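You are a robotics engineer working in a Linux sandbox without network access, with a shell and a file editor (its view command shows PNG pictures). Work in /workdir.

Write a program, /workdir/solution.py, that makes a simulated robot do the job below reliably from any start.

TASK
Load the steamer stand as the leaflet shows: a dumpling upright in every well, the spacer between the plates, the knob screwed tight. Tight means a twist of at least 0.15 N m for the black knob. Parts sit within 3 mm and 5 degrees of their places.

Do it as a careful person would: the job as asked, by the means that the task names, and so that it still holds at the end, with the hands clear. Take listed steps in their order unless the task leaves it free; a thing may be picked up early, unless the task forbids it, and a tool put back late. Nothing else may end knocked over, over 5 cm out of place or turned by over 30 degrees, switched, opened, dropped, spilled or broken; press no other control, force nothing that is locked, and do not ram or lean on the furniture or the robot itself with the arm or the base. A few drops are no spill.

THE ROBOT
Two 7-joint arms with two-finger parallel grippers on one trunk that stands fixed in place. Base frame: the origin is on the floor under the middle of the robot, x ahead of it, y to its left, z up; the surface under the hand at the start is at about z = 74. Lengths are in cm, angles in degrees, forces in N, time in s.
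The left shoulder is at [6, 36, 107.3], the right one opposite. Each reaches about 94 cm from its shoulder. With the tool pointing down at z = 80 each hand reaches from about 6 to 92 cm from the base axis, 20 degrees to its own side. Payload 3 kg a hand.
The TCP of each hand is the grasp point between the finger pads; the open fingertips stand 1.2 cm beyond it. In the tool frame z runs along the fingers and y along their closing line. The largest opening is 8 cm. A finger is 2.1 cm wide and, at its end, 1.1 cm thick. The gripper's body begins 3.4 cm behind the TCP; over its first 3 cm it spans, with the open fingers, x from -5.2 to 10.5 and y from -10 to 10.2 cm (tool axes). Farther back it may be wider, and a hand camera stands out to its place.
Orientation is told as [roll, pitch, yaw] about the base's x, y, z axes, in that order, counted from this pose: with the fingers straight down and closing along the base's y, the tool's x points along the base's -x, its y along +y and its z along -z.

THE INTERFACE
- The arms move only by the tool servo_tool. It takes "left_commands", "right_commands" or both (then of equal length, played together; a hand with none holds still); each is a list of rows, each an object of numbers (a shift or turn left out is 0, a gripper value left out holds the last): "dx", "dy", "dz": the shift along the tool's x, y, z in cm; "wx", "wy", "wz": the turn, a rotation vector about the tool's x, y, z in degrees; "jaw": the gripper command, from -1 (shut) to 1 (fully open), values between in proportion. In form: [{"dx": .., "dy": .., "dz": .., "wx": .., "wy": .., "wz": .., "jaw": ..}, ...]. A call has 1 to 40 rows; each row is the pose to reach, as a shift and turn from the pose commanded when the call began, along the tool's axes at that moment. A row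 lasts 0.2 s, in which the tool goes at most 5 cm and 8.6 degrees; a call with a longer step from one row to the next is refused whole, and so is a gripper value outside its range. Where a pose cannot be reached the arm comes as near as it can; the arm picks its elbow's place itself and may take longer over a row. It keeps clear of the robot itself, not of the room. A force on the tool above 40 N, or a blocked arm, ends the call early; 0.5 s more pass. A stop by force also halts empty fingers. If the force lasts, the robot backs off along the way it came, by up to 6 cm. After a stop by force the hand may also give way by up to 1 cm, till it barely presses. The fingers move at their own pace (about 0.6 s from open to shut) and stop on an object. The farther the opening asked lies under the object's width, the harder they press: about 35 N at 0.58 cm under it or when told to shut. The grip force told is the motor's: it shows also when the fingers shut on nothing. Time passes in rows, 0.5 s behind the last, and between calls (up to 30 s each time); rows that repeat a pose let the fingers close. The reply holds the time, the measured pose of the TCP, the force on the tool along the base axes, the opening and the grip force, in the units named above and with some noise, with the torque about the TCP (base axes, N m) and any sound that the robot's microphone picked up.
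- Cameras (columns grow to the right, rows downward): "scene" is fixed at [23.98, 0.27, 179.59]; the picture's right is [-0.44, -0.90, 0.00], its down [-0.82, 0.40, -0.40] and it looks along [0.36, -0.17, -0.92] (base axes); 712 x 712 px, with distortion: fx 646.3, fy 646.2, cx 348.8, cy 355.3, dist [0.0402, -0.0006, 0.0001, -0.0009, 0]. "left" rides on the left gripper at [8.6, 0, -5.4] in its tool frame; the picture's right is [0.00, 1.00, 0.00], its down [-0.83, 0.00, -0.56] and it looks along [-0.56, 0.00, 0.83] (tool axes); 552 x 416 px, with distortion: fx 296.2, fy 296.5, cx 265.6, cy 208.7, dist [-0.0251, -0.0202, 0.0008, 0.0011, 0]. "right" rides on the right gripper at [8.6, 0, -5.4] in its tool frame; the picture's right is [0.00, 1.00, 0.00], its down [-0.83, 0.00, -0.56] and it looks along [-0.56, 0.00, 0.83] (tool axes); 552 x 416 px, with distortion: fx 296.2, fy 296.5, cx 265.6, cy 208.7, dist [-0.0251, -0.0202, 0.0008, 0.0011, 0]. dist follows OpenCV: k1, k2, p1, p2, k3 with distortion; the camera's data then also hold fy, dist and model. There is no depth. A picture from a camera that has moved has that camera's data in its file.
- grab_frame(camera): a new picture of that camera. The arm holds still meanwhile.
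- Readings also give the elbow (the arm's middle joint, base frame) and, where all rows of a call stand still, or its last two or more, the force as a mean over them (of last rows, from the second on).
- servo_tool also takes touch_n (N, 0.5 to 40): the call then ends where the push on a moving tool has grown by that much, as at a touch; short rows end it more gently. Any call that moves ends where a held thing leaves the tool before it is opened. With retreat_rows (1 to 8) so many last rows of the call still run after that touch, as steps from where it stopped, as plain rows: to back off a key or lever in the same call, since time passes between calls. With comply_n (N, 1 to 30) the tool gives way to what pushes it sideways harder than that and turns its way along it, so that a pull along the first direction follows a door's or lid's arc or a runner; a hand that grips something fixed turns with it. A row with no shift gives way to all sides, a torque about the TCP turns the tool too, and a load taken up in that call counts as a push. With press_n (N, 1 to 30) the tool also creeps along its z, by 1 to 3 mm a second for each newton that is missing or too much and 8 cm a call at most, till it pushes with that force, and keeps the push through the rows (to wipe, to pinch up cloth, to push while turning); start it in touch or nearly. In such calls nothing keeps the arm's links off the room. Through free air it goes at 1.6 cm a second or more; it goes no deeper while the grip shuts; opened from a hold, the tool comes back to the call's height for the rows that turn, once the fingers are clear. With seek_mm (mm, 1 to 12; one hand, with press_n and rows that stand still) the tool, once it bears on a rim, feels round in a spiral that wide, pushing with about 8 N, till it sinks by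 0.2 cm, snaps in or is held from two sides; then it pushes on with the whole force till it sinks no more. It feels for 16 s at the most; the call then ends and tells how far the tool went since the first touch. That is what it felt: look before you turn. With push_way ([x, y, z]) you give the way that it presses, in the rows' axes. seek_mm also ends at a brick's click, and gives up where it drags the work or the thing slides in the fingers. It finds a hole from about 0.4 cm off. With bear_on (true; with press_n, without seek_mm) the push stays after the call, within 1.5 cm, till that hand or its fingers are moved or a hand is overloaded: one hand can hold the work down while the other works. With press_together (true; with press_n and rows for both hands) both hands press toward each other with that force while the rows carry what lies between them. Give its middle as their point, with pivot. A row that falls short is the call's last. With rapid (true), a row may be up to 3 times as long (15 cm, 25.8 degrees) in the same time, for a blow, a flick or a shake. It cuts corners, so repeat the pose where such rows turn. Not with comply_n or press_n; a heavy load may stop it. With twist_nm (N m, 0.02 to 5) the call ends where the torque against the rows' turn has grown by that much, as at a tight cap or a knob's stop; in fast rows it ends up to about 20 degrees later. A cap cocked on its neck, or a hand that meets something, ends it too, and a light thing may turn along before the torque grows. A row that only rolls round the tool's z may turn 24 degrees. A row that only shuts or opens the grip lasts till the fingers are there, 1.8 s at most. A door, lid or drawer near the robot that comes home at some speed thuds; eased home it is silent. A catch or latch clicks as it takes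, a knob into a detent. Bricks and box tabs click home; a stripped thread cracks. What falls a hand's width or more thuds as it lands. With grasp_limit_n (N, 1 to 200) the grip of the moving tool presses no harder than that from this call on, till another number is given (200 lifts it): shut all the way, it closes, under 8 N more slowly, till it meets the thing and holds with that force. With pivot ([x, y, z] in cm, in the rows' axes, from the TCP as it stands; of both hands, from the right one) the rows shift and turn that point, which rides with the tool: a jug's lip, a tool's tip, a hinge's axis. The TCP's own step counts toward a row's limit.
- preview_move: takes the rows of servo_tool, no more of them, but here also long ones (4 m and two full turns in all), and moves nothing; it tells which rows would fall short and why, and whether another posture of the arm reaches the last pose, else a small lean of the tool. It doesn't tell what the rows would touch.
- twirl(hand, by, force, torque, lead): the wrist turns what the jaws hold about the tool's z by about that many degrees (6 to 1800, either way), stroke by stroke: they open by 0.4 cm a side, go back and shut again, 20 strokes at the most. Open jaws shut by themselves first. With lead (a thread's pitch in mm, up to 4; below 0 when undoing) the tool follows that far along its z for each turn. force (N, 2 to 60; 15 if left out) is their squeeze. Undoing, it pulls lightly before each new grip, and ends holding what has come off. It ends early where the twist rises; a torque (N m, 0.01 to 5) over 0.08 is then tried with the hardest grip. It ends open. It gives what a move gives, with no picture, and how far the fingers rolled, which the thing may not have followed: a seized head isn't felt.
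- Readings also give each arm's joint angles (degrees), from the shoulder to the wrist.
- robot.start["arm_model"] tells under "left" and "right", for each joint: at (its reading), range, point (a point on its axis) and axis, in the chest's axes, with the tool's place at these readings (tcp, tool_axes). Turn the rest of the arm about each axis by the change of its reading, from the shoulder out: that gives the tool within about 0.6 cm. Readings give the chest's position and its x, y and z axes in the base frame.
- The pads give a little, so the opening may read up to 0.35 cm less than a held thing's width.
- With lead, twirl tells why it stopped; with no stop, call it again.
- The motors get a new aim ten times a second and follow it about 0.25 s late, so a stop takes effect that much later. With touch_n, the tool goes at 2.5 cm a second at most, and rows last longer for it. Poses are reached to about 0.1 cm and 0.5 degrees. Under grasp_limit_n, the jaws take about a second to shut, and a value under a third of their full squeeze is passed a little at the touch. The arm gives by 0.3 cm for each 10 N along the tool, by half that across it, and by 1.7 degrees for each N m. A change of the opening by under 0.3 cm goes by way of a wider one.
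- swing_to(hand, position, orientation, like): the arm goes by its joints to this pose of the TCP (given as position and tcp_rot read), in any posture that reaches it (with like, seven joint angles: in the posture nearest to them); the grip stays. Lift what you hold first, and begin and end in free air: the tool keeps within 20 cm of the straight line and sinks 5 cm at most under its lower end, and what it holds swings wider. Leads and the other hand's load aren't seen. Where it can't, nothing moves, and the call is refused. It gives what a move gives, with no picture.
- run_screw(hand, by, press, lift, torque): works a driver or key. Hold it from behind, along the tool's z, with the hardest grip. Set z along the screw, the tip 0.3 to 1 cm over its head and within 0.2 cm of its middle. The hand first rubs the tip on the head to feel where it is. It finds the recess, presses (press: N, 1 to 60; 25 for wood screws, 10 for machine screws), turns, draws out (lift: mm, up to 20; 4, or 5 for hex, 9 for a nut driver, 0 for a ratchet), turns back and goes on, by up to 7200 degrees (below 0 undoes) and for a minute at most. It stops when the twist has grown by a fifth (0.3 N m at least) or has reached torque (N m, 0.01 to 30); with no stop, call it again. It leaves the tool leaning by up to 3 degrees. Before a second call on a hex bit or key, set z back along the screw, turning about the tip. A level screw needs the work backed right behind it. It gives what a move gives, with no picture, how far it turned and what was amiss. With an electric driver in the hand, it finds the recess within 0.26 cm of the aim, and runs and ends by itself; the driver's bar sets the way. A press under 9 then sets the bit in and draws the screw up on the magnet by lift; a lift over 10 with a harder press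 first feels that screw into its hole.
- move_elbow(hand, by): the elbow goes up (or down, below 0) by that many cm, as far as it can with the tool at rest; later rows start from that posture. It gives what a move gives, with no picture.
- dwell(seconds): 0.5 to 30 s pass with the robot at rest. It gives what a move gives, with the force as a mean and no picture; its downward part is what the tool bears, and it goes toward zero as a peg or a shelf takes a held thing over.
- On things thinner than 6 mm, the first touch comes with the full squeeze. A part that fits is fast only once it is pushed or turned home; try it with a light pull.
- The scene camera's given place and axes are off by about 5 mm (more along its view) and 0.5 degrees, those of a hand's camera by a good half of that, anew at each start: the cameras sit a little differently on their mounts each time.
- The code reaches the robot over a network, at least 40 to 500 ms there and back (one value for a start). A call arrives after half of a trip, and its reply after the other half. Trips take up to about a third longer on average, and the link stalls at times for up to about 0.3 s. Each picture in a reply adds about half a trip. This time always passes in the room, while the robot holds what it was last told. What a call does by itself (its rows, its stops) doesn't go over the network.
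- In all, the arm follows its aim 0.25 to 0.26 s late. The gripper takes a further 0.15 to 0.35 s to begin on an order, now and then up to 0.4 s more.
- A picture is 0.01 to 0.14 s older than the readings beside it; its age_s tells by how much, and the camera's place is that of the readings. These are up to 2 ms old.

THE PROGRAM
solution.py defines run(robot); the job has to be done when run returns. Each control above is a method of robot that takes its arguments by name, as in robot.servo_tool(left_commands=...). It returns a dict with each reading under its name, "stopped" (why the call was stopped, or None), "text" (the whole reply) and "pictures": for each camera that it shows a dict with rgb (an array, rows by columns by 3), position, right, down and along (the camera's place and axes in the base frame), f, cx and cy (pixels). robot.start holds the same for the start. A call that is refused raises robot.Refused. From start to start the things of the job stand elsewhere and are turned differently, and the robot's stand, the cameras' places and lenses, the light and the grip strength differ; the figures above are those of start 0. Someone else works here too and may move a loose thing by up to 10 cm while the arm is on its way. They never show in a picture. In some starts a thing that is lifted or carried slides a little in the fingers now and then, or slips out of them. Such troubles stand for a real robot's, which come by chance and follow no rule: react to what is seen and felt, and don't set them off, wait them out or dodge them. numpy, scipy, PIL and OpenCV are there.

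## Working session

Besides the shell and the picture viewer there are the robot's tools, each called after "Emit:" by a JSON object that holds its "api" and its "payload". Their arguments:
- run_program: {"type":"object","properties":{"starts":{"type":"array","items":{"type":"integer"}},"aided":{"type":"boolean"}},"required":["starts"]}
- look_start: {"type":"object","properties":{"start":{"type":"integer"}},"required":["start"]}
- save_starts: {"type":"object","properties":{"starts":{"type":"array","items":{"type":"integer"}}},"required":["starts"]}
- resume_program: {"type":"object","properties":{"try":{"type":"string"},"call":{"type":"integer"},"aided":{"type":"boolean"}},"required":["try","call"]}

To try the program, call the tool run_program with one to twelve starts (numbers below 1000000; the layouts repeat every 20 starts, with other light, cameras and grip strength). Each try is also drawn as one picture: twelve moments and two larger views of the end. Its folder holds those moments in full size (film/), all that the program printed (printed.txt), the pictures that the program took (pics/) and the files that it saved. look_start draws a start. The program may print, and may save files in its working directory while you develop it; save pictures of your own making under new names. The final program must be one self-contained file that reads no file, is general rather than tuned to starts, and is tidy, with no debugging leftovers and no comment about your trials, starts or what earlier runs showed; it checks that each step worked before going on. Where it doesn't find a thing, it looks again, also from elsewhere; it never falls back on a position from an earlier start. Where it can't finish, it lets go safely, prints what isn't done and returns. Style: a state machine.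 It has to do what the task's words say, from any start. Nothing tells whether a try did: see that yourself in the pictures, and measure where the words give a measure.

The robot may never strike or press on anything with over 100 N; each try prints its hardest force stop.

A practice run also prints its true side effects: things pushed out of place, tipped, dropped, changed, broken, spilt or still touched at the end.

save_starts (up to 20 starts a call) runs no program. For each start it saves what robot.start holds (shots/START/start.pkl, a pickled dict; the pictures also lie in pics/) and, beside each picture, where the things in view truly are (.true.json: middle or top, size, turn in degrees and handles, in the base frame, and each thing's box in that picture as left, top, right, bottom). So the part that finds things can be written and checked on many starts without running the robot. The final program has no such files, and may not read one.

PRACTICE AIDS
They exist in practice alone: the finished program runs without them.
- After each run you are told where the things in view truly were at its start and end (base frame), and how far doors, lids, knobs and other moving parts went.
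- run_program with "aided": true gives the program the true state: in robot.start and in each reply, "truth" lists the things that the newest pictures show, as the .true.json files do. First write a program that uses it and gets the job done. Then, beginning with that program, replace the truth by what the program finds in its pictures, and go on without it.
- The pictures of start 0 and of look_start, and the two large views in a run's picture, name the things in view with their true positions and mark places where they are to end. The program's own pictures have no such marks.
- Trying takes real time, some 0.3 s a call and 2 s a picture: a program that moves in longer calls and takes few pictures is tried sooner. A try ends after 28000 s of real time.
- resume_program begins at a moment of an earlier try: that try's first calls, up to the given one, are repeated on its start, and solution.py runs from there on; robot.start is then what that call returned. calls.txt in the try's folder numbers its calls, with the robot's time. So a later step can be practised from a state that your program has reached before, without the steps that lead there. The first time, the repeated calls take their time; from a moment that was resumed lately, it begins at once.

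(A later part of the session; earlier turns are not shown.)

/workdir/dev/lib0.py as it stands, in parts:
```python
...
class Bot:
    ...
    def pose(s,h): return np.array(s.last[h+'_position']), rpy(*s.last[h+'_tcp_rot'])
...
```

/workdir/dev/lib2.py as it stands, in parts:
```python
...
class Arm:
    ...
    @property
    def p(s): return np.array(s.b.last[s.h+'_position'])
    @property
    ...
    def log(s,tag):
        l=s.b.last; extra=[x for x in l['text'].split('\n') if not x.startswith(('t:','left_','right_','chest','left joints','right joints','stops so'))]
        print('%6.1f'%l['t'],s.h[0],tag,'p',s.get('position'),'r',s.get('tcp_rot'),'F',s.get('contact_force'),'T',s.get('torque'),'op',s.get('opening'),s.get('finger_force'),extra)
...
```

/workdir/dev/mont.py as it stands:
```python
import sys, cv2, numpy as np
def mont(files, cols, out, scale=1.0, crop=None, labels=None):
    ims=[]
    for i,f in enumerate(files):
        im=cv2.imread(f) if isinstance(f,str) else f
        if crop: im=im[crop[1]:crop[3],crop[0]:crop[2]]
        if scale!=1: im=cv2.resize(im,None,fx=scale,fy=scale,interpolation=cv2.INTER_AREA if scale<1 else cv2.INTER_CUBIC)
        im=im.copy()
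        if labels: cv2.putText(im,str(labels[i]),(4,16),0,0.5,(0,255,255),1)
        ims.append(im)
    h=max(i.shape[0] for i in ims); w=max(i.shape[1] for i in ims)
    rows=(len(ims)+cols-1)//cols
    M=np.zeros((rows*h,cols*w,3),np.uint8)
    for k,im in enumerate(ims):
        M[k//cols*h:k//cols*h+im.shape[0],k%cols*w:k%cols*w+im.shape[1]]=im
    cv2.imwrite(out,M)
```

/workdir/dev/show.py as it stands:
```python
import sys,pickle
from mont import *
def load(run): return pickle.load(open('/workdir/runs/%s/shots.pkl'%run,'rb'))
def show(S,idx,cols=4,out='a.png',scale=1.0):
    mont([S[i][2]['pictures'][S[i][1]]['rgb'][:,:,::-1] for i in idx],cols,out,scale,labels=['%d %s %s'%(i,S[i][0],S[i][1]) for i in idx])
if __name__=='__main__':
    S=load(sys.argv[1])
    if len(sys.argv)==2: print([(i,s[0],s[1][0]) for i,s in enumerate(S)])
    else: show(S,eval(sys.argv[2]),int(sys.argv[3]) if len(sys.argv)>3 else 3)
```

View /workdir/dev/a.png

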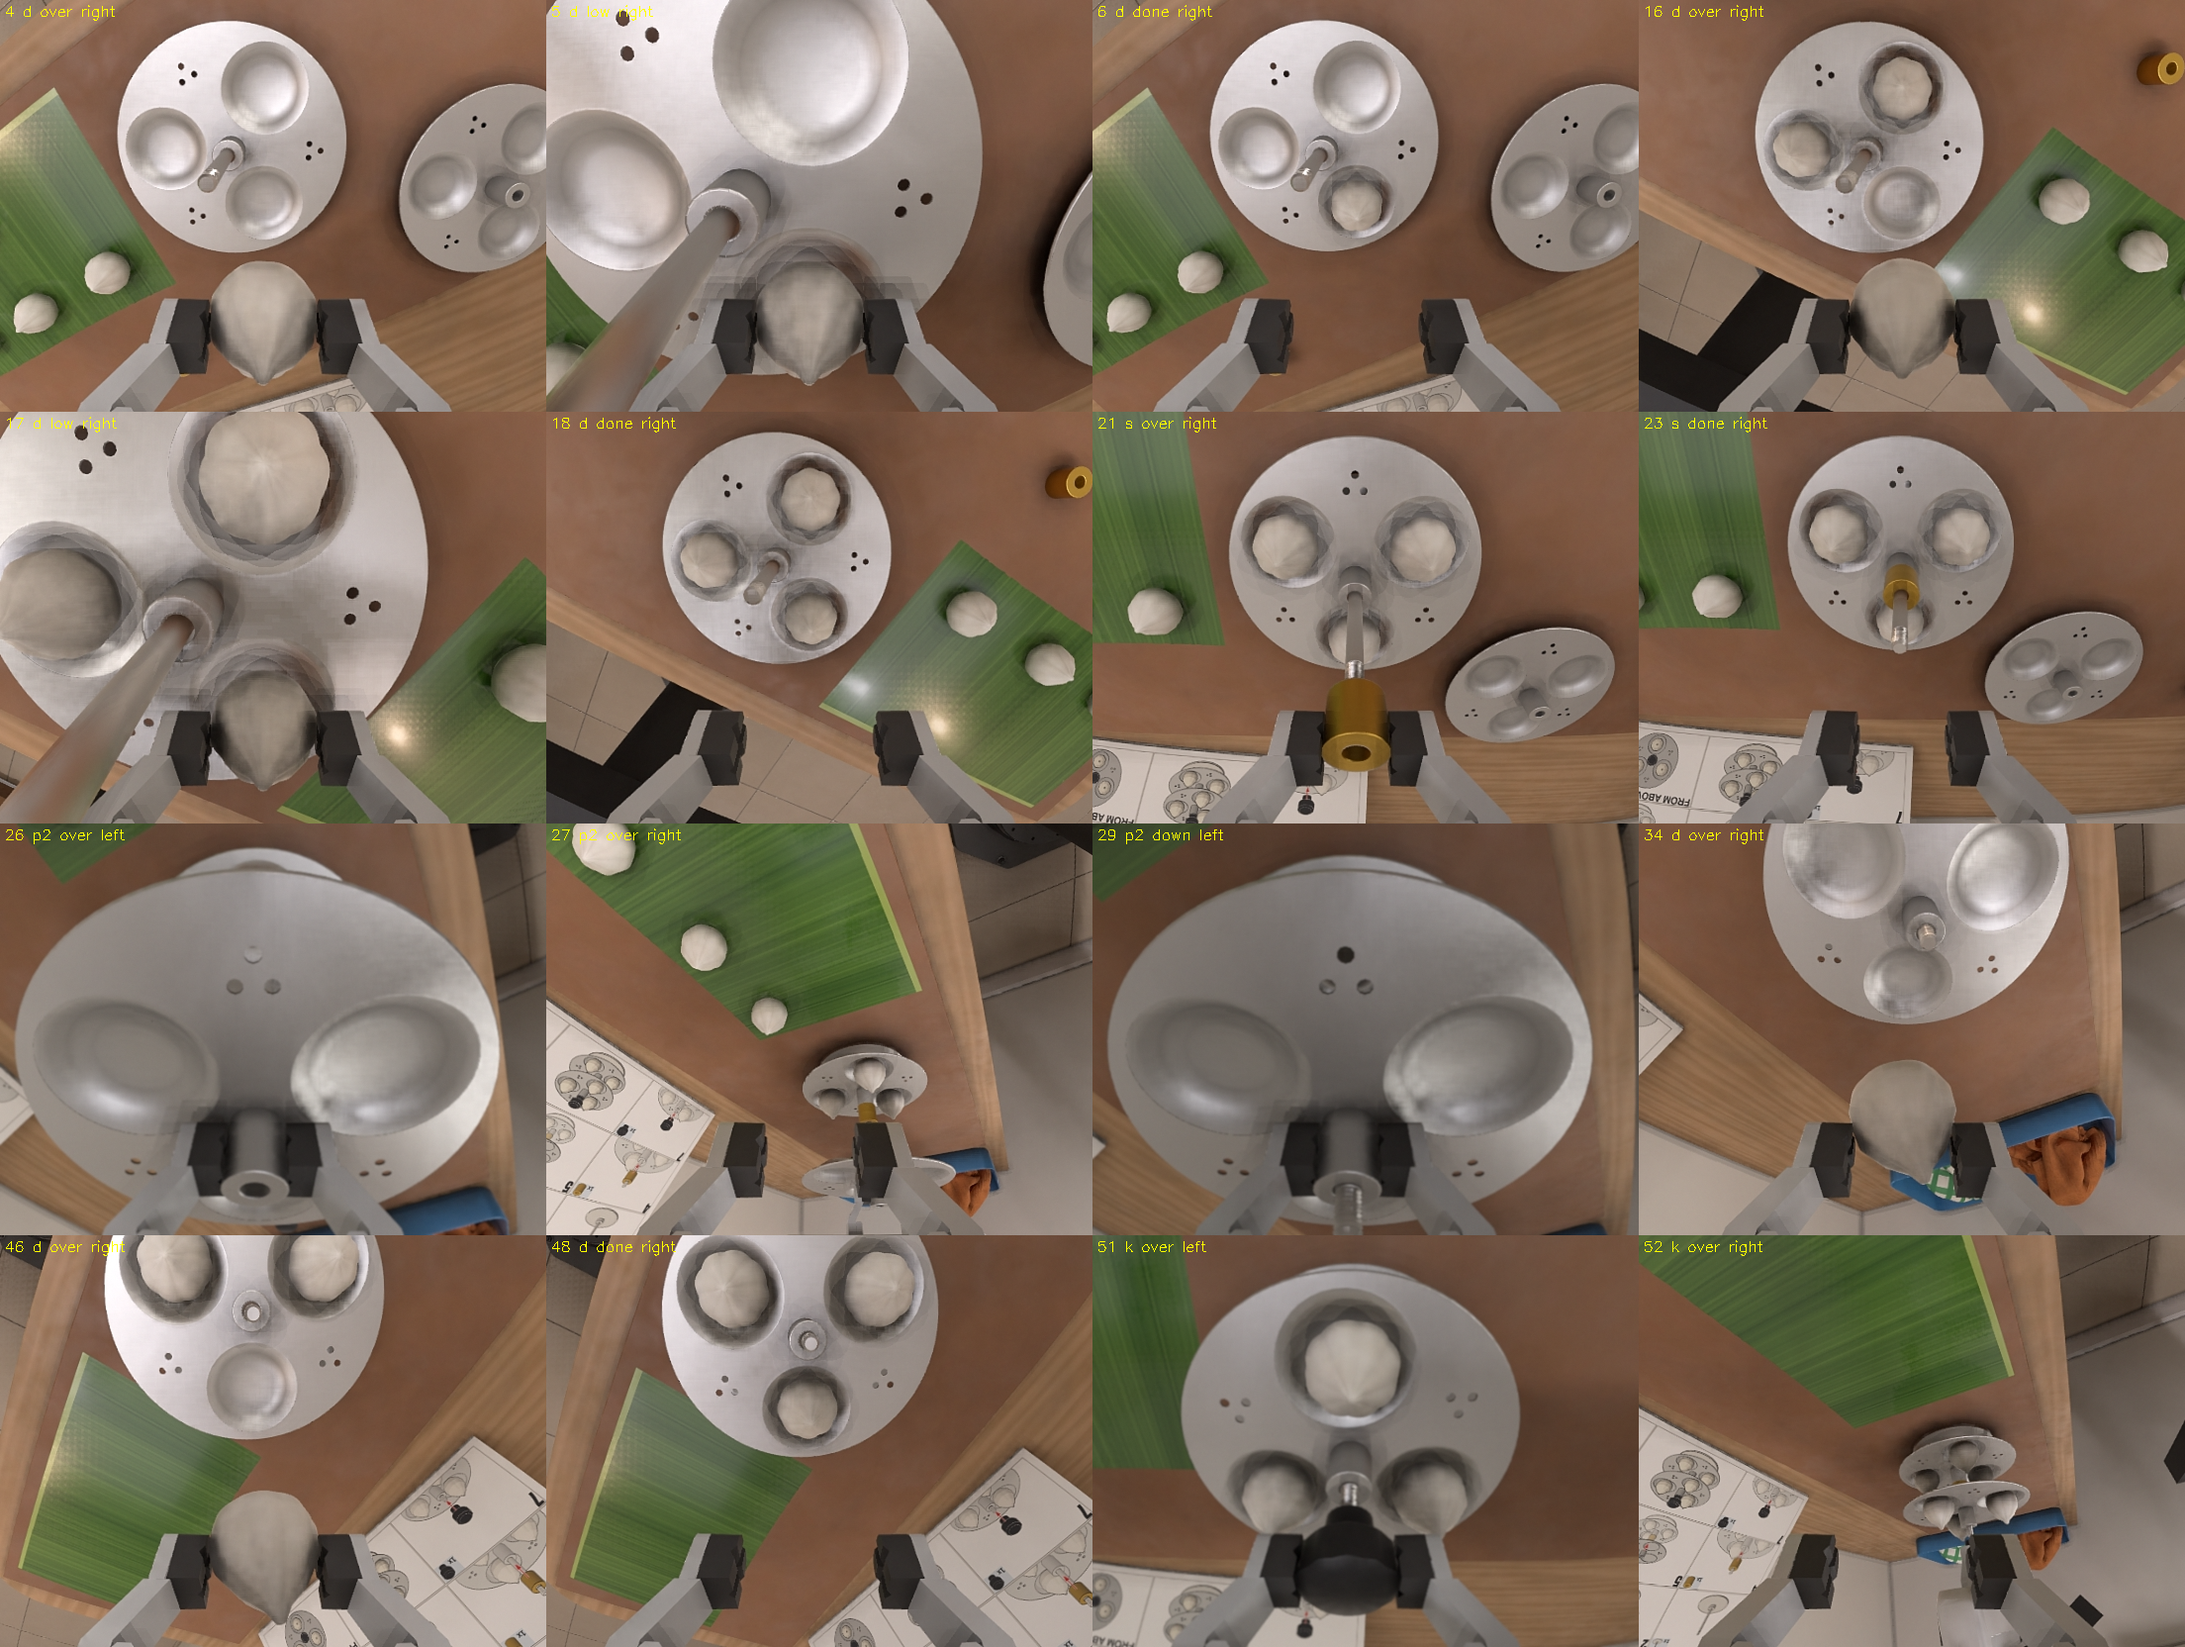

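```bash
mkdir -p /workdir/src; cd /workdir/src; cat > vis0.py <<'E'
import cv2
import numpy as np
from scipy import ndimage
from scipy.optimize import least_squares
from scipy.spatial.transform import Rotation

def heading(angle):
    return np.array([np.cos(np.radians(angle)), np.sin(np.radians(angle)), 0.0])

def solid(profile, at=(0, 0, 0)):
    circle = np.array([heading(a) for a in range(0, 360, 5)])
    return np.vstack([circle * r + [0, 0, z] for r, z in profile]) + at

def placed(points, pose):
    turn = Rotation.from_euler('zyx', pose[[3, 4, 5]], degrees=True)
    return turn.apply(points) + pose[:3]

class View:
    def __init__(self, picture, mount, opening=0):
        u, _, vt = np.linalg.svd(np.c_[picture['right'], picture['down'], picture['along']])
        self.picture, self.mount, self.opening = picture, mount, opening
        self.place, self.axes = np.array(picture['position']), u @ vt
        logs = np.log(cv2.GaussianBlur(picture['rgb'].astype(np.float32), (0, 0), 0.8) + 4)
        self.tone = np.dstack([logs[..., 0] - logs[..., 1], logs[..., 1] - logs[..., 2], logs.mean(2)])

    def project(self, points, mount=None):
        mount = self.mount if mount is None else mount
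        lens = self.picture
        seen = ((points - self.place) @ self.axes - mount[:3]) @ Rotation.from_rotvec(mount[3:], degrees=True).as_matrix()
        x, y = (seen[:, :2] / np.maximum(seen[:, 2:], 0.1)).T
        k1, k2, p1, p2 = lens['dist'][:4]
        rr = np.minimum(x * x + y * y, 1.6)
        gain = 1 + k1 * rr + k2 * rr * rr
        return np.c_[(x * gain + 2 * p1 * x * y + p2 * (rr + 2 * x * x)) * lens['f'] + lens['cx'],
                     (y * gain + 2 * p2 * x * y + p1 * (rr + 2 * y * y)) * lens['fy'] + lens['cy']]

    def shows(self, pixels):
        rows, columns = self.tone.shape[:2]
        u, v = pixels.T
        return ((u > 3) & (u < columns - 4) & (v > 3) & (v < rows - 4)
                & ((v < 280) | (abs(u - self.picture['cx']) < 12.5 * self.opening - 6)))

    def sample(self, pixels):
        return cv2.remap(self.tone, pixels.astype(np.float32), None, cv2.INTER_LINEAR, borderMode=cv2.BORDER_REPLICATE)

    def outline(self, shape, pose, mount=None):
        """Points of the shape that lie on its pieces' outlines, with their pixels and the normals there."""
        found = []
        for k, piece in enumerate(shape):
            pixels = self.project(placed(piece, pose), mount)
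            hull = cv2.convexHull(pixels.astype(np.float32), returnPoints=False)[:, 0]
            hull = np.r_[hull, hull[0]]
            length = np.r_[0, np.cumsum(np.linalg.norm(np.diff(pixels[hull], axis=0), axis=1))]
            count = int(np.clip(length[-1] / 5, 8, 90))
            marks = (np.arange(count) + 0.5) * length[-1] / count
            along = lambda values, shift=0: np.array([np.interp(marks + shift, length[:-1], c[:-1], period=length[-1]) for c in values[hull].T]).T
            tangent = along(pixels, 1) - along(pixels, -1)
            normal = tangent[:, ::-1] * [1, -1] / np.maximum(np.linalg.norm(tangent, axis=1, keepdims=True), 1e-9)
            found.append(np.c_[along(piece), along(pixels), normal, np.full(count, min(length[-1] / 7, 99)), np.full(count,k)])
        found = np.vstack(found)
        found = found[self.shows(found[:, 3:5])]
        return found[:, :3], found[:, 3:5], found[:, 5:7], found[:, 7], found[:, 8]

    def edges(self, pixels, normals, reach):
        """How far along each normal the best edge lies, and how strong it is."""
        steps = np.arange(-np.ceil(reach.max()) - 1, np.ceil(reach.max()) + 1.1, 0.5)
        tones = self.sample(pixels[:, None] + normals[:, None] * steps[:, None])
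        slope = np.linalg.norm((tones[:, 2:] - tones[:, :-2]) * [1.5, 1.5, 1], axis=2)
        steps = steps[1:-1]
        middle = slope[:, 1:-1]
        peaks = (middle >= slope[:, :-2]) & (middle >= slope[:, 2:])
        merit = middle * peaks * np.maximum(1 - 0.6 * (steps[1:-1] / reach[:, None]) ** 2, 0) * (abs(steps[1:-1]) <= reach[:, None])
        best, rows = merit.argmax(1), np.arange(len(pixels))
        before, peak, after = (slope[rows, best + i] for i in range(3))
        offset = steps[best + 1] + 0.25 * (before - after) / np.minimum(before - 2 * peak + after, -1e-6)
        return offset, np.where(merit[rows, best] > 0, peak, 0)

def fit(views, shape, pose, slack, mount_slack=(0,)*6, reaches=(8, 4, 2, 2), dbg=None):
    start = np.r_[pose, views[0].mount]
    slack = np.r_[slack, mount_slack].astype(float)
    free = slack > 0
    state = start.copy()
    for reach in reaches:
        marks = []
        for view in views:
            points, pixels, normals, room, k = view.outline(shape, state[:6], state[6:])
            if len(points) < 8:
                return state[:6], state[6:], 0.0
            offset, strength = view.edges(pixels, normals, np.minimum(reach, np.maximum(room,1.5)))
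            marks.append((view, points, pixels + normals * offset[:, None], normals, np.clip(strength / 0.08 - 0.15, 0, 1), k))
        def misses(state):
            return [((view.project(placed(points, state[:6]), state[6:]) - edge) * normals).sum(1) for view, points, edge, normals, _, _ in marks]
        weight = np.concatenate([m[4] for m in marks])
        def errors(values):
            state[free] = values
            return np.r_[np.concatenate(misses(state)) * weight, (values - start[free]) / slack[free]*0.3]
        state[free] = least_squares(errors, state[free], loss='cauchy', f_scale=reach / 5, max_nfev=12).x
    ms = misses(state)
    if dbg is not None: dbg[:] = [(m, e) for m, e in zip(marks, ms)]
    return state[:6], state[6:], min(float(np.mean((abs(e) < 1.2) & (m[4] > 0.2))) for m, e in zip(marks, ms))
E
cat > /workdir/dev/tv.py <<'E'
import sys; sys.path.insert(0,'/workdir/src')
from vis0 import *
from show import load
from mont import mont
def truth(r,name): return [t for t in r['truth'] if name in t['name'] and 'leaflet' not in t['name']]
def draw(view,shape,pose,mount,dbg=None,scale=3,half=None):
    im=view.picture['rgb'][:,:,::-1]; 
    pts,px,nr,_,_=view.outline(shape,pose,mount)
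    c=(px.min(0)+px.max(0))/2; h=half or int((px.max(0)-px.min(0)).max()/2+12); s=500/(2*h)
    M=np.array([[s,0,250-s*c[0]],[0,s,250-s*c[1]]]); o=cv2.warpAffine(im,M,(500,500),flags=cv2.INTER_CUBIC)
    for q in px: cv2.circle(o,tuple(((q*s+M[:,2])*16).astype(int)),16,(0,255,0),-1,cv2.LINE_AA,4)
    return o
def plate_shape(R=8,zr=1.25,wr=2.8,hr=0.22,zh=1.25):
    sh=[solid([(R,zr)])]
    for k in range(3):
        sh.append(solid([(wr,1.3)],4.6*heading(120*k)))
    for k in range(3):
        e,n=heading(60+120*k),heading(150+120*k)
        for q in (6.25*e,5.425*e+0.476*n,5.425*e-0.476*n): sh.append(solid([(hr,zh)],q))
    return sh
E
cd /workdir/dev; cat > t1.py <<'E'
from tv import *
import time
np.set_printoptions(precision=2,suppress=True,linewidth=170)
sh=plate_shape()
for n in (0,1,2,4,5,6,7,8,9,11,13,14):
    S=load('015_start%d'%n)
    sel=[(c,r) for nm,c,r in S if nm=='cal plate']
    V=[View(r['pictures'][c],np.zeros(6),8) for c,r in sel]
    ts=[min(truth(r,'plate'),key=lambda t:t['centre'][0]) for c,r in sel]
    if np.ptp([t['centre'] for t in ts],axis=0).max()>0.15: print(n,'moved'); continue
    t=ts[0]; pose=np.r_[t['centre'][:2],75,t['yaw']+90,0,0]; t0=time.time()
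    p,m,sc=fit(V,sh[:1],pose,[1,1,.5,0,0,0],[.3,.3,.3,.3,.3,.3],(14,8,4))
    for v in V: v.mount=m
    dbg=[]
    p,m,sc=fit(V,sh,p,[1,1,.5,5,0,0],[.3,.3,.3,.5,.5,.5],(6,3,2,2),dbg)
    k=np.concatenate([d[0][5] for d in dbg]); e=np.concatenate([d[1] for d in dbg]); w=np.concatenate([d[0][4] for d in dbg])
    g=[k==0,(k>0)&(k<4),k>3]
    print(n,p-pose,m,round(sc,2),'bias',np.array([np.median(e[x&(w>.2)]) for x in g]),'mad',np.array([np.median(abs(e[x&(w>.2)]-np.median(e[x&(w>.2)]))) for x in g]),'w',np.array([w[x].mean() for x in g]),round(time.time()-t0,1))
    if n==2: mont([draw(v,sh,p,m) for v in V],4,'a.png')
E
python t1.py
```

```text
0 [ 0.03  0.07 -0.02 -1.3   0.    0.  ] [-0.06  0.44  0.61  0.02 -0.71  1.06] 0.68 bias [ 0.02 -0.31  0.98] mad [0.15 0.59 0.39] w [1.   0.72 0.88] 1.0
1 [-0.02 -0.01  0.01  1.04  0.    0.  ] [-0.31 -0.01  0.62  0.11  0.47 -0.65] 0.73 bias [ 0.07 -0.44  1.07] mad [0.17 0.45 0.39] w [1.   0.74 0.88] 1.0
2 [-0.07  0.   -0.01  0.17  0.    0.  ] [ 0.02 -0.02 -0.26 -0.38  0.34  0.2 ] 0.71 bias [ 0.03 -0.32  1.05] mad [0.14 0.45 0.36] w [1.   0.71 0.91] 1.1
4 [-0.01 -0.06 -0.01  0.44  0.    0.  ] [-0.07  0.08  0.47  0.39  0.14 -0.05] 0.68 bias [ 0.04 -0.38  1.13] mad [0.13 0.48 0.38] w [1.   0.76 0.89] 0.8
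5 [0.02 0.06 0.01 0.6  0.   0.  ] [-0.32  0.45  0.    0.87  0.59 -0.44] 0.62 bias [-0.03 -0.15  0.87] mad [0.19 0.59 0.5 ] w [1.   0.63 0.88] 1.0
6 [ 0.06 -0.03 -0.02  0.4   0.    0.  ] [-0.27  0.14  0.31  0.2   0.55 -0.48] 0.66 bias [ 0.01 -0.29  1.08] mad [0.12 0.51 0.46] w [1.   0.72 0.89] 1.0
7 [-0.01  0.06  0.01 -0.17  0.    0.  ] [-0.15  0.09  0.11  0.23  0.37  0.21] 0.66 bias [ 0.02 -0.27  1.04] mad [0.15 0.49 0.39] w [1.   0.73 0.89] 1.1
8 [ 0.    0.   -0.02 -0.1   0.    0.  ] [-0.16  0.27  0.76  0.23  0.14  0.33] 0.69 bias [ 0.03 -0.33  1.11] mad [0.15 0.48 0.36] w [1.   0.74 0.87] 1.0
9 [ 0.   -0.02 -0.01  0.04  0.    0.  ] [ 0.    0.26  0.22  0.53  0.   -0.07] 0.71 bias [ 0.03 -0.33  1.09] mad [0.15 0.47 0.42] w [1.   0.68 0.88] 1.0
11 [-0.    0.01  0.01 -1.31  0.    0.  ] [-0.09  0.11  0.93  0.1  -0.57  1.04] 0.66 bias [ 0.03 -0.29  1.17] mad [0.15 0.54 0.38] w [1.   0.72 0.85] 1.0
13 [ 0.02  0.02 -0.02  0.56  0.    0.  ] [-0.07  0.31  0.76  0.3   0.84 -0.31] 0.66 bias [ 0.06 -0.39  1.11] mad [0.13 0.48 0.37] w [1.   0.76 0.9 ] 0.9
14 [-0.01 -0.04 -0.01 -0.06  0.    0.  ] [-0.01  0.51  0.36  0.28 -0.04 -0.04] 0.65 bias [-0.01 -0.09  0.83] mad [0.17 0.65 0.45] w [1.   0.61 0.86] 0.9
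```

View /workdir/dev/a.png

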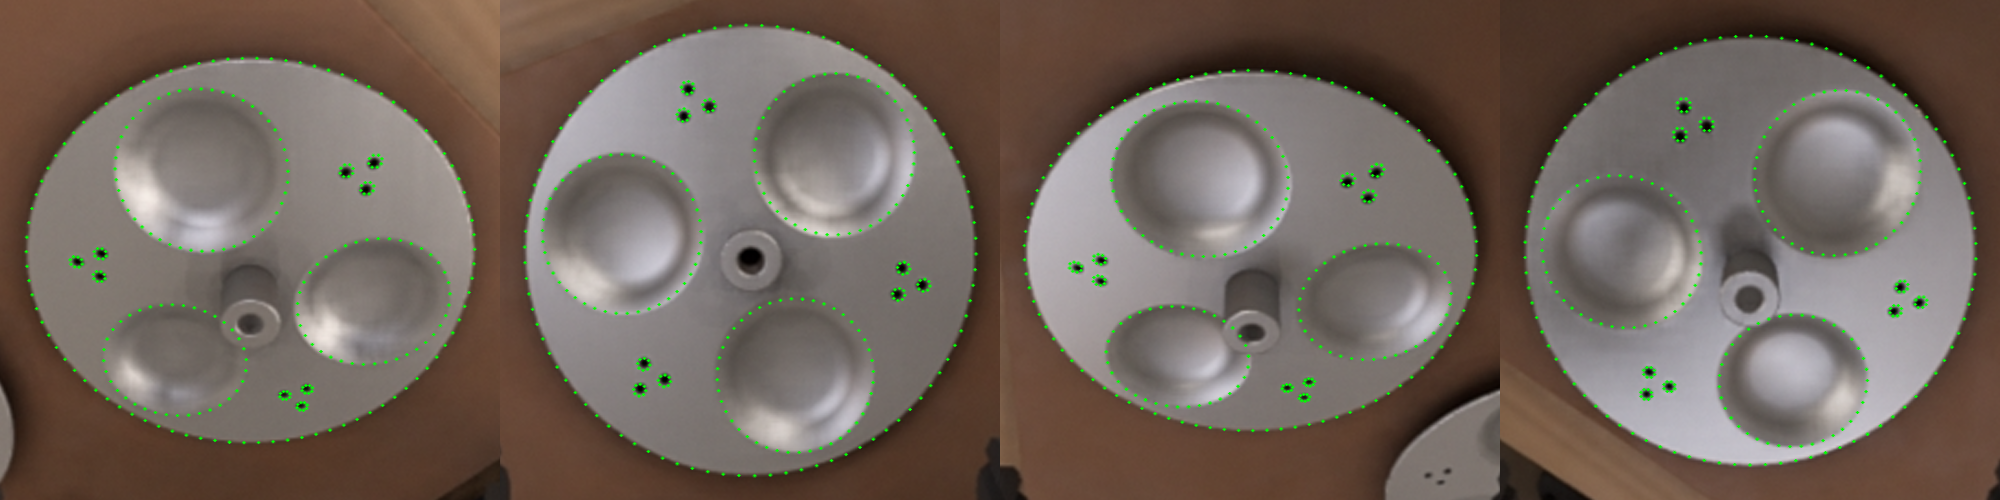

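```bash
cd /workdir/src; python - <<'E'
s=open('vis0.py').read()
s=s.replace("""        logs = np.log(cv2.GaussianBlur(picture['rgb'].astype(np.float32), (0, 0), 0.8) + 4)
        self.tone = np.dstack([logs[..., 0] - logs[..., 1], logs[..., 1] - logs[..., 2], logs.mean(2)])
""","""        self.rgb = cv2.GaussianBlur(picture['rgb'].astype(np.float32), (0, 0), 0.7) + 4
""").replace("self.tone.shape","self.rgb.shape").replace("cv2.remap(self.tone,","cv2.remap(self.rgb,")
s=s.replace("""        slope = np.linalg.norm((tones[:, 2:] - tones[:, :-2]) * [1.5, 1.5, 1], axis=2)
""","""        tones = tones @ OPPONENT / tones.mean((1, 2), keepdims=True)
        slope = np.linalg.norm((tones[:, 2:] - tones[:, :-2]) * [2, 2, 1], axis=2)
""")
s=s.replace("def heading","OPPONENT = np.array([[1, -1, 0], [0, 1, -1], [1 / 3, 1 / 3, 1 / 3]]).T\n\ndef heading",1)
s=s.replace("(values - start[free]) / slack[free]*0.3]","(values - prior[free]) / slack[free]*0.3]").replace("    state = start.copy()","    state = start.copy(); prior=np.r_[pose,np.zeros(6)]").replace("max_nfev=12","max_nfev=30,x_scale=slack[free]")
open('vis0.py','w').write(s)
E
cd ../dev; sed -i 's/(6,3,2,2),dbg/(6,3,2,2,2,2),dbg/; s/plate_shape()/plate_shape(hr=0.2)/' t1.py; python t1.py
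```

```text
0 [ 0.02  0.06 -0.02 -1.38  0.    0.  ] [-0.    0.36  0.51 -0.16 -0.85  1.03] 0.81 bias [ 0.04 -0.6   0.43] mad [0.15 0.45 0.3 ] w [1.   0.74 1.  ] 1.3
1 [-0.03 -0.01 -0.01  0.5   0.    0.  ] [-0.2  -0.11  0.57 -0.09  0.2  -0.52] 0.86 bias [ 0.04 -0.65  0.34] mad [0.17 0.35 0.26] w [1.   0.78 1.  ] 1.3
2 [-0.08 -0.01 -0.03  0.07  0.    0.  ] [ 0.06 -0.09 -0.33 -0.52  0.26  0.24] 0.86 bias [ 0.04 -0.54  0.44] mad [0.18 0.39 0.31] w [1.   0.74 1.  ] 1.4
4 [-0.02 -0.07 -0.02  0.17  0.    0.  ] [ 0.04 -0.02  0.41  0.18 -0.13  0.2 ] 0.87 bias [ 0.04 -0.67  0.32] mad [0.13 0.34 0.25] w [1.   0.79 1.  ] 1.2
5 [0.01 0.05 0.02 0.43 0.   0.  ] [-0.23  0.34 -0.1   0.6   0.37 -0.27] 0.74 bias [ 0.02 -0.47  0.45] mad [0.17 0.46 0.37] w [1.   0.66 1.  ] 1.1
6 [ 0.04 -0.03 -0.02  0.31  0.    0.  ] [-0.11  0.06  0.22  0.02  0.18 -0.29] 0.84 bias [ 0.05 -0.58  0.43] mad [0.14 0.39 0.33] w [1.   0.75 1.  ] 1.2
7 [-0.02  0.04 -0.01 -0.26  0.    0.  ] [-0.04  0.    0.03  0.05  0.11  0.36] 0.81 bias [ 0.05 -0.63  0.41] mad [0.13 0.39 0.29] w [1.   0.75 1.  ] 1.2
8 [-0.01 -0.   -0.03 -0.12  0.    0.  ] [-0.18  0.22  0.68  0.13  0.16  0.29] 0.84 bias [ 0.05 -0.62  0.48] mad [0.13 0.39 0.31] w [1.   0.77 1.  ] 1.4
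9 [-0.01 -0.03 -0.02 -0.09  0.    0.  ] [ 0.09  0.14  0.15  0.3  -0.2   0.08] 0.85 bias [ 0.05 -0.58  0.44] mad [0.14 0.37 0.31] w [1.   0.72 1.  ] 1.2
11 [-0.01  0.01 -0.01 -1.21  0.    0.  ] [-0.12  0.05  0.87 -0.02 -0.49  0.92] 0.8 bias [ 0.04 -0.61  0.47] mad [0.13 0.4  0.33] w [1.   0.75 1.  ] 0.8
13 [ 0.01  0.01 -0.03  0.23  0.    0.  ] [ 0.06  0.25  0.69  0.17  0.51 -0.03] 0.83 bias [ 0.05 -0.66  0.32] mad [0.11 0.36 0.22] w [1.  0.8 1. ] 1.1
14 [-0.02 -0.05 -0.01 -0.41  0.    0.  ] [ 0.05  0.42  0.24  0.07 -0.2   0.17] 0.75 bias [ 0.02 -0.39  0.48] mad [0.15 0.45 0.36] w [1.   0.65 1.  ] 1.1
```

```bash
cd /workdir/dev; sed -i 's/def plate_shape(R=8,zr=1.25,wr=2.8,hr=0.22/def plate_shape(R=8,zr=1.25,wr=2.84,hr=0.18/' tv.py; cat > t2.py <<'E'
from tv import *
np.set_printoptions(precision=2,suppress=True,linewidth=170)
sh=plate_shape()
M={}
for n in (0,1,2,4,5,6,7,8,9,11,13,14):
    S=load('015_start%d'%n)
    sel=[(c,r) for nm,c,r in S if nm=='cal plate']
    sv=[(c,r) for nm,c,r in S if nm=='survey' and c=='left']
    out=[]
    for use in (sel,sel+sv):
        V=[View(r['pictures'][c],np.zeros(6),8) for c,r in use]
        t=min(truth(sel[0][1],'plate'),key=lambda t:t['centre'][0]); pose=np.r_[t['centre'][:2],75,t['yaw']+90,0,0]
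        p,m,sc=fit(V,sh[:1],pose,[1,1,.5,0,0,0],[.3,.3,.3,.3,.3,.3],(14,8,4))
        for v in V: v.mount=m
        dbg=[]
        p,m,sc=fit(V,sh,p,[1,1,.5,5,0,0],[.3,.3,.5,.3,.3,.3],(6,3,2,2,2),dbg)
        v=View(sv[0][1]['pictures']['left'],m,8); es=[]
        for t in truth(sv[0][1],'plate'):
            q=np.r_[t['centre'][:2],75,t['yaw']+90,0,0]
            es.append((fit([v],sh,fit([v],sh[:1],q,[1,1,0,0,0,0])[0],[1,1,0,5,0,0],reaches=(4,2,2))[0]-q)[[0,1,3]])
        print(n,(p-pose)[:4],m,round(sc,2),*es)
    M[n]=m
    if n==0:
        for c,r in sel: print(r['state']['left_position'],r['state']['left_tcp_rot'],r['pictures'][c]['age_s'])
import pickle; pickle.dump(M,open('mounts_left.pkl','wb'))
E
python t2.py
```

```text
0 [ 0.02  0.06 -0.03 -1.35] [-0.06  0.29  0.51 -0.32 -0.73  1.01] 0.85 [-0.22 -0.18 -1.41] [-0.    0.22 -1.39]
0 [ 0.02  0.07 -0.03 -0.82] [-0.09  0.31  0.5  -0.27 -0.62  0.47] 0.84 [-0.08 -0.18 -0.84] [ 0.03  0.07 -0.85]
[48.92, 15.57, 89.86] [0.2, -0.3, 40.2] 0.036
[55.12, 17.12, 90.31] [-0.4, 29.9, -20.2] 0.044
[51.26, 23.74, 89.57] [0.0, -4.9, -80.3] 0.042
[52.72, 18.64, 90.56] [-0.4, 15.0, -140.0] 0.043
1 [-0.03 -0.01 -0.    0.46] [-0.23 -0.14  0.54 -0.16  0.28 -0.46] 0.9 [0.01 0.13 0.48] [-0.02 -0.03  0.44]
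1 [-0.03 -0.01  0.    0.47] [-0.25 -0.12  0.54 -0.14  0.32 -0.46] 0.9 [0.   0.15 0.49] [-0.03 -0.01  0.44]
2 [-0.08 -0.   -0.01  0.02] [ 0.03 -0.1  -0.38 -0.55  0.32  0.23] 0.91 [-0.08 -0.11 -0.01] [-0.02 -0.03  0.11]
2 [-0.08 -0.   -0.01  0.27] [-0.03 -0.07 -0.38 -0.5   0.46  0.03] 0.91 [-0.1  -0.02  0.26] [-0.08 -0.01  0.33]
4 [-0.02 -0.07 -0.02  0.12] [ 0.04 -0.09  0.39  0.01 -0.12  0.23] 0.92 [-0.08 -0.09  0.18] [-0.04 -0.17  0.14]
4 [-0.02 -0.07 -0.02  0.38] [-0.06 -0.13  0.4  -0.06  0.12  0.03] 0.92 [-0.01  0.07  0.42] [-0.03 -0.08  0.44]
5 [0.01 0.05 0.03 0.25] [-0.18  0.28 -0.14  0.49  0.25 -0.1 ] 0.75 [-0.06  0.22  0.01] [-0.03  0.11  0.3 ]
5 [0.01 0.05 0.03 0.03] [-0.1   0.27 -0.13  0.46  0.06  0.08] 0.78 [-0.04  0.1  -0.2 ] [0.02 0.06 0.07]
6 [ 0.05 -0.04 -0.01  0.15] [-0.07  0.    0.19 -0.11  0.09 -0.18] 0.87 [ 0.03 -0.05  0.17] [ 0.05 -0.13  0.18]
6 [ 0.05 -0.04 -0.    0.04] [-0.13  0.02  0.19 -0.07  0.22 -0.04] 0.88 [0.02 0.   0.08] [ 0.05 -0.05  0.09]
7 [-0.02  0.04  0.01 -0.22] [-0.07 -0.06  0.   -0.1   0.17  0.34] 0.84 [ 0.01  0.04 -0.26] [ 0.08  0.08 -0.22]
7 [-0.02  0.04  0.02  0.16] [-0.12 -0.02 -0.01 -0.03  0.3  -0.01] 0.84 [-0.02  0.11  0.1 ] [-0.01  0.05  0.14]
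8 [-0.01 -0.   -0.01 -0.32] [-0.12  0.16  0.65 -0.03  0.03  0.44] 0.91 [-0.13 -0.11 -0.35] [-0.01 -0.04 -0.35]
8 [-0.01 -0.   -0.01 -0.24] [-0.16  0.15  0.65 -0.03  0.13  0.38] 0.9 [-0.12 -0.05 -0.29] [-0.01 -0.   -0.23]
9 [-0.01 -0.03 -0.01 -0.15] [ 0.05  0.05  0.13  0.09 -0.13  0.12] 0.88 [-0.06 -0.12 -0.22] [ 0.03 -0.1  -0.23]
9 [-0.01 -0.03 -0.01 -0.11] [-0.    0.07  0.13  0.13 -0.    0.09] 0.88 [-0.08 -0.06 -0.15] [-0.01 -0.05 -0.17]
11 [-0.01  0.   -0.   -1.27] [-0.12 -0.    0.85 -0.15 -0.5   1.03] 0.83 [-0.14 -0.22 -1.25] [ 0.13  0.14 -1.28]
11 [-0.01  0.01  0.01 -0.52] [-0.22  0.06  0.83 -0.01 -0.24  0.34] 0.83 [-0.14 -0.14 -0.52] [-0.    0.01 -0.54]
13 [ 0.01  0.01 -0.02  0.23] [ 0.04  0.18  0.67  0.    0.55 -0.04] 0.91 [0.09 0.07 0.3 ] [ 0.09 -0.02  0.24]
13 [ 0.01  0.01 -0.01  0.12] [0.05 0.26 0.66 0.19 0.53 0.08] 0.91 [-0.01  0.07  0.22] [0.02 0.01 0.14]
14 [-0.02 -0.06  0.01 -0.31] [ 0.05  0.4   0.2   0.02 -0.19  0.13] 0.78 [-0.02 -0.16 -0.16] [ 0.08 -0.14 -0.39]
14 [-0.02 -0.06  0.01 -0.26] [-0.02  0.46  0.2   0.17 -0.02  0.1 ] 0.78 [-0.09 -0.1  -0.11] [-0.01 -0.07 -0.3 ]
```

```bash
cd /workdir/src; python - <<'E'
s=open('vis0.py').read()
a=s.index("        def errors(values)"); b=s.index("    ms = misses(state)")
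s=s[:a]+"""        now = np.concatenate(misses(state))
        nudges = np.diag(slack)[free]
        slopes = np.array([np.concatenate(misses(state + 0.01 * nudge)) - now for nudge in nudges]).T * 100
        step = np.zeros(len(nudges))
        for _ in range(8):
            trust = weight / (1 + ((now + slopes @ step) * 5 / reach) ** 2)
            step = -np.linalg.solve(slopes.T * trust @ slopes + 0.3 * np.eye(len(step)),
                                    slopes.T * trust @ now + 0.3 * (state - prior)[free] / slack[free])
        state = state + step @ nudges
        global COV; COV=np.linalg.inv(slopes.T * trust @ slopes + 0.3 * np.eye(len(step)))*0.3*np.outer(slack[free],slack[free])
"""+s[b:]
open('vis0.py','w').write(s)
E
cd ../dev; sed -i 's/print(n,(p-pose)\[:4\],m,round(sc,2),\*es)/print(n,(p-pose)[:4],m,round(sc,2),*es,sd if n==0 else "")/; s/^        v=View(sv/        import vis0; sd=np.sqrt(np.diag(vis0.COV))\n        v=View(sv/' t2.py; python t2.py
```

```text
0 [ 0.02  0.07 -0.03 -0.78] [-0.18  0.29  0.51 -0.32 -0.42  0.49] 0.84 [-0.06 -0.08 -0.82] [ 0.06  0.14 -0.77] [0.   0.   0.01 0.19 0.04 0.03 0.01 0.06 0.1  0.17]
0 [ 0.02  0.07 -0.03 -0.67] [-0.15  0.33  0.5  -0.23 -0.49  0.35] 0.84 [-0.06 -0.12 -0.69] [ 0.03  0.07 -0.69] [0.   0.   0.01 0.11 0.04 0.01 0.01 0.03 0.09 0.09]
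[48.92, 15.57, 89.86] [0.2, -0.3, 40.2] 0.036
[55.12, 17.12, 90.31] [-0.4, 29.9, -20.2] 0.044
[51.26, 23.74, 89.57] [0.0, -4.9, -80.3] 0.042
[52.72, 18.64, 90.56] [-0.4, 15.0, -140.0] 0.043
1 [-0.03 -0.01 -0.    0.29] [-0.2  -0.13  0.54 -0.15  0.2  -0.31] 0.89 [-0.    0.08  0.32] [-0.01 -0.02  0.27] 
1 [-0.03 -0.01  0.    0.32] [-0.21 -0.11  0.54 -0.1   0.23 -0.33] 0.89 [-0.03  0.1   0.34] [-0.03 -0.01  0.29] 
2 [-0.08 -0.   -0.01  0.03] [ 0.04 -0.08 -0.38 -0.52  0.31  0.21] 0.9 [-0.1  -0.11  0.02] [-0.03 -0.04  0.14] 
2 [-0.08 -0.   -0.01  0.2 ] [-0.01 -0.06 -0.38 -0.48  0.44  0.09] 0.91 [-0.12 -0.04  0.18] [-0.07 -0.01  0.28] 
4 [-0.02 -0.07 -0.02  0.2 ] [ 0.02 -0.09  0.39  0.01 -0.09  0.15] 0.92 [-0.07 -0.06  0.25] [-0.05 -0.16  0.23] 
4 [-0.02 -0.07 -0.02  0.38] [-0.06 -0.13  0.4  -0.06  0.12  0.02] 0.92 [-0.01  0.07  0.4 ] [-0.03 -0.08  0.44] 
5 [0.01 0.05 0.03 0.17] [-0.15  0.27 -0.13  0.45  0.19 -0.03] 0.76 [-0.03  0.17 -0.08] [-0.    0.09  0.22] 
5 [0.01 0.05 0.03 0.06] [-0.1   0.27 -0.13  0.45  0.07  0.06] 0.77 [-0.03  0.1  -0.19] [0.02 0.06 0.1 ] 
6 [ 0.05 -0.04 -0.01  0.06] [-0.05  0.01  0.19 -0.1   0.05 -0.11] 0.87 [ 0.03 -0.07  0.09] [ 0.06 -0.13  0.11] 
6 [ 0.05 -0.04 -0.    0.02] [-0.12  0.03  0.19 -0.06  0.2  -0.02] 0.88 [ 0.02 -0.01  0.03] [ 0.05 -0.06  0.06] 
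7 [-0.02  0.04  0.01 -0.13] [-0.08 -0.05  0.   -0.09  0.19  0.25] 0.84 [ 0.01  0.05 -0.16] [ 0.06  0.07 -0.16] 
7 [-0.02  0.04  0.02  0.12] [-0.11 -0.02 -0.01 -0.02  0.27  0.02] 0.84 [-0.03  0.1   0.11] [-0.01  0.05  0.09] 
8 [-0.01 -0.   -0.01 -0.18] [-0.14  0.15  0.65 -0.04  0.08  0.31] 0.91 [-0.1  -0.07 -0.22] [-0.01 -0.03 -0.18] 
8 [-0.01 -0.   -0.01 -0.14] [-0.18  0.15  0.65 -0.04  0.17  0.29] 0.91 [-0.1  -0.02 -0.17] [-0.01 -0.   -0.15] 
9 [-0.01 -0.03 -0.01 -0.1 ] [ 0.04  0.05  0.13  0.09 -0.1   0.06] 0.88 [-0.07 -0.1  -0.16] [ 0.01 -0.1  -0.17] 
9 [-0.01 -0.03 -0.01 -0.08] [-0.01  0.07  0.13  0.12  0.02  0.07] 0.88 [-0.08 -0.05 -0.17] [-0.01 -0.05 -0.14] 
11 [-0.01  0.01 -0.   -0.85] [-0.2  -0.01  0.85 -0.15 -0.29  0.66] 0.83 [-0.1  -0.15 -0.84] [ 0.09  0.08 -0.86] 
11 [-0.01  0.01  0.01 -0.46] [-0.24  0.06  0.83 -0.01 -0.19  0.3 ] 0.83 [-0.13 -0.13 -0.45] [-0.    0.01 -0.48] 
13 [ 0.01  0.01 -0.02  0.14] [0.07 0.19 0.67 0.02 0.48 0.04] 0.91 [0.07 0.05 0.2 ] [ 0.09 -0.01  0.12] 
13 [ 0.01  0.01 -0.01  0.06] [0.08 0.26 0.65 0.18 0.46 0.14] 0.91 [-0.02  0.05  0.16] [0.02 0.01 0.04] 
14 [-0.02 -0.06 -0.   -0.22] [ 0.03  0.39  0.21 -0.01 -0.15  0.06] 0.78 [-0.02 -0.15 -0.04] [ 0.07 -0.15 -0.31] 
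14 [-0.02 -0.06  0.   -0.25] [-0.02  0.46  0.2   0.16 -0.02  0.1 ] 0.76 [-0.09 -0.09 -0.09] [-0.   -0.07 -0.31] 
```

```bash
cd /workdir/dev; cat > t3.py <<'E'
from tv import *
import pickle; M=pickle.load(open('mounts_left.pkl','rb'))
np.set_printoptions(precision=2,suppress=True,linewidth=170)
sh=[solid([(5.8,0.0),(5.8,0.2)]),solid([(1.2,0.8),(1.2,2.2)]),solid([(0.4,2.2),(0.4,12.8)])]
ims=[]
for n in (2,8):
    S=load('015_start%d'%n)
    sel=[(c,r) for nm,c,r in S if nm=='cal stand' and c=='left']
    for c,r in sel:
        v=View(r['pictures'][c],M[n],8); t=truth(r,'stand')[0]; p=np.r_[t['centre'][:2],75,0,0,0]
        ims.append(draw(v,sh,p,M[n])); print(r['state']['left_position'],r['state']['left_tcp_rot'],t['centre'])
mont(ims,4,'a.png')
E
python t3.py
```

```text
[69.06, 9.74, 95.71] [0.1, 10.3, -139.8] [66.2, 7.3, 81.4]
[64.61, 15.02, 94.41] [-0.3, -4.9, -80.2] [66.2, 7.3, 81.4]
[68.56, 6.7, 95.9] [-0.2, 28.2, -22.7] [66.2, 7.3, 81.4]
[69.78, -2.39, 95.76] [-0.2, 10.1, -140.0] [67.0, -4.9, 81.4]
[65.69, 2.91, 94.3] [0.0, -5.2, -79.6] [67.0, -4.9, 81.4]
[68.06, -2.33, 95.29] [0.0, 15.8, -44.3] [67.0, -4.9, 81.4]
```

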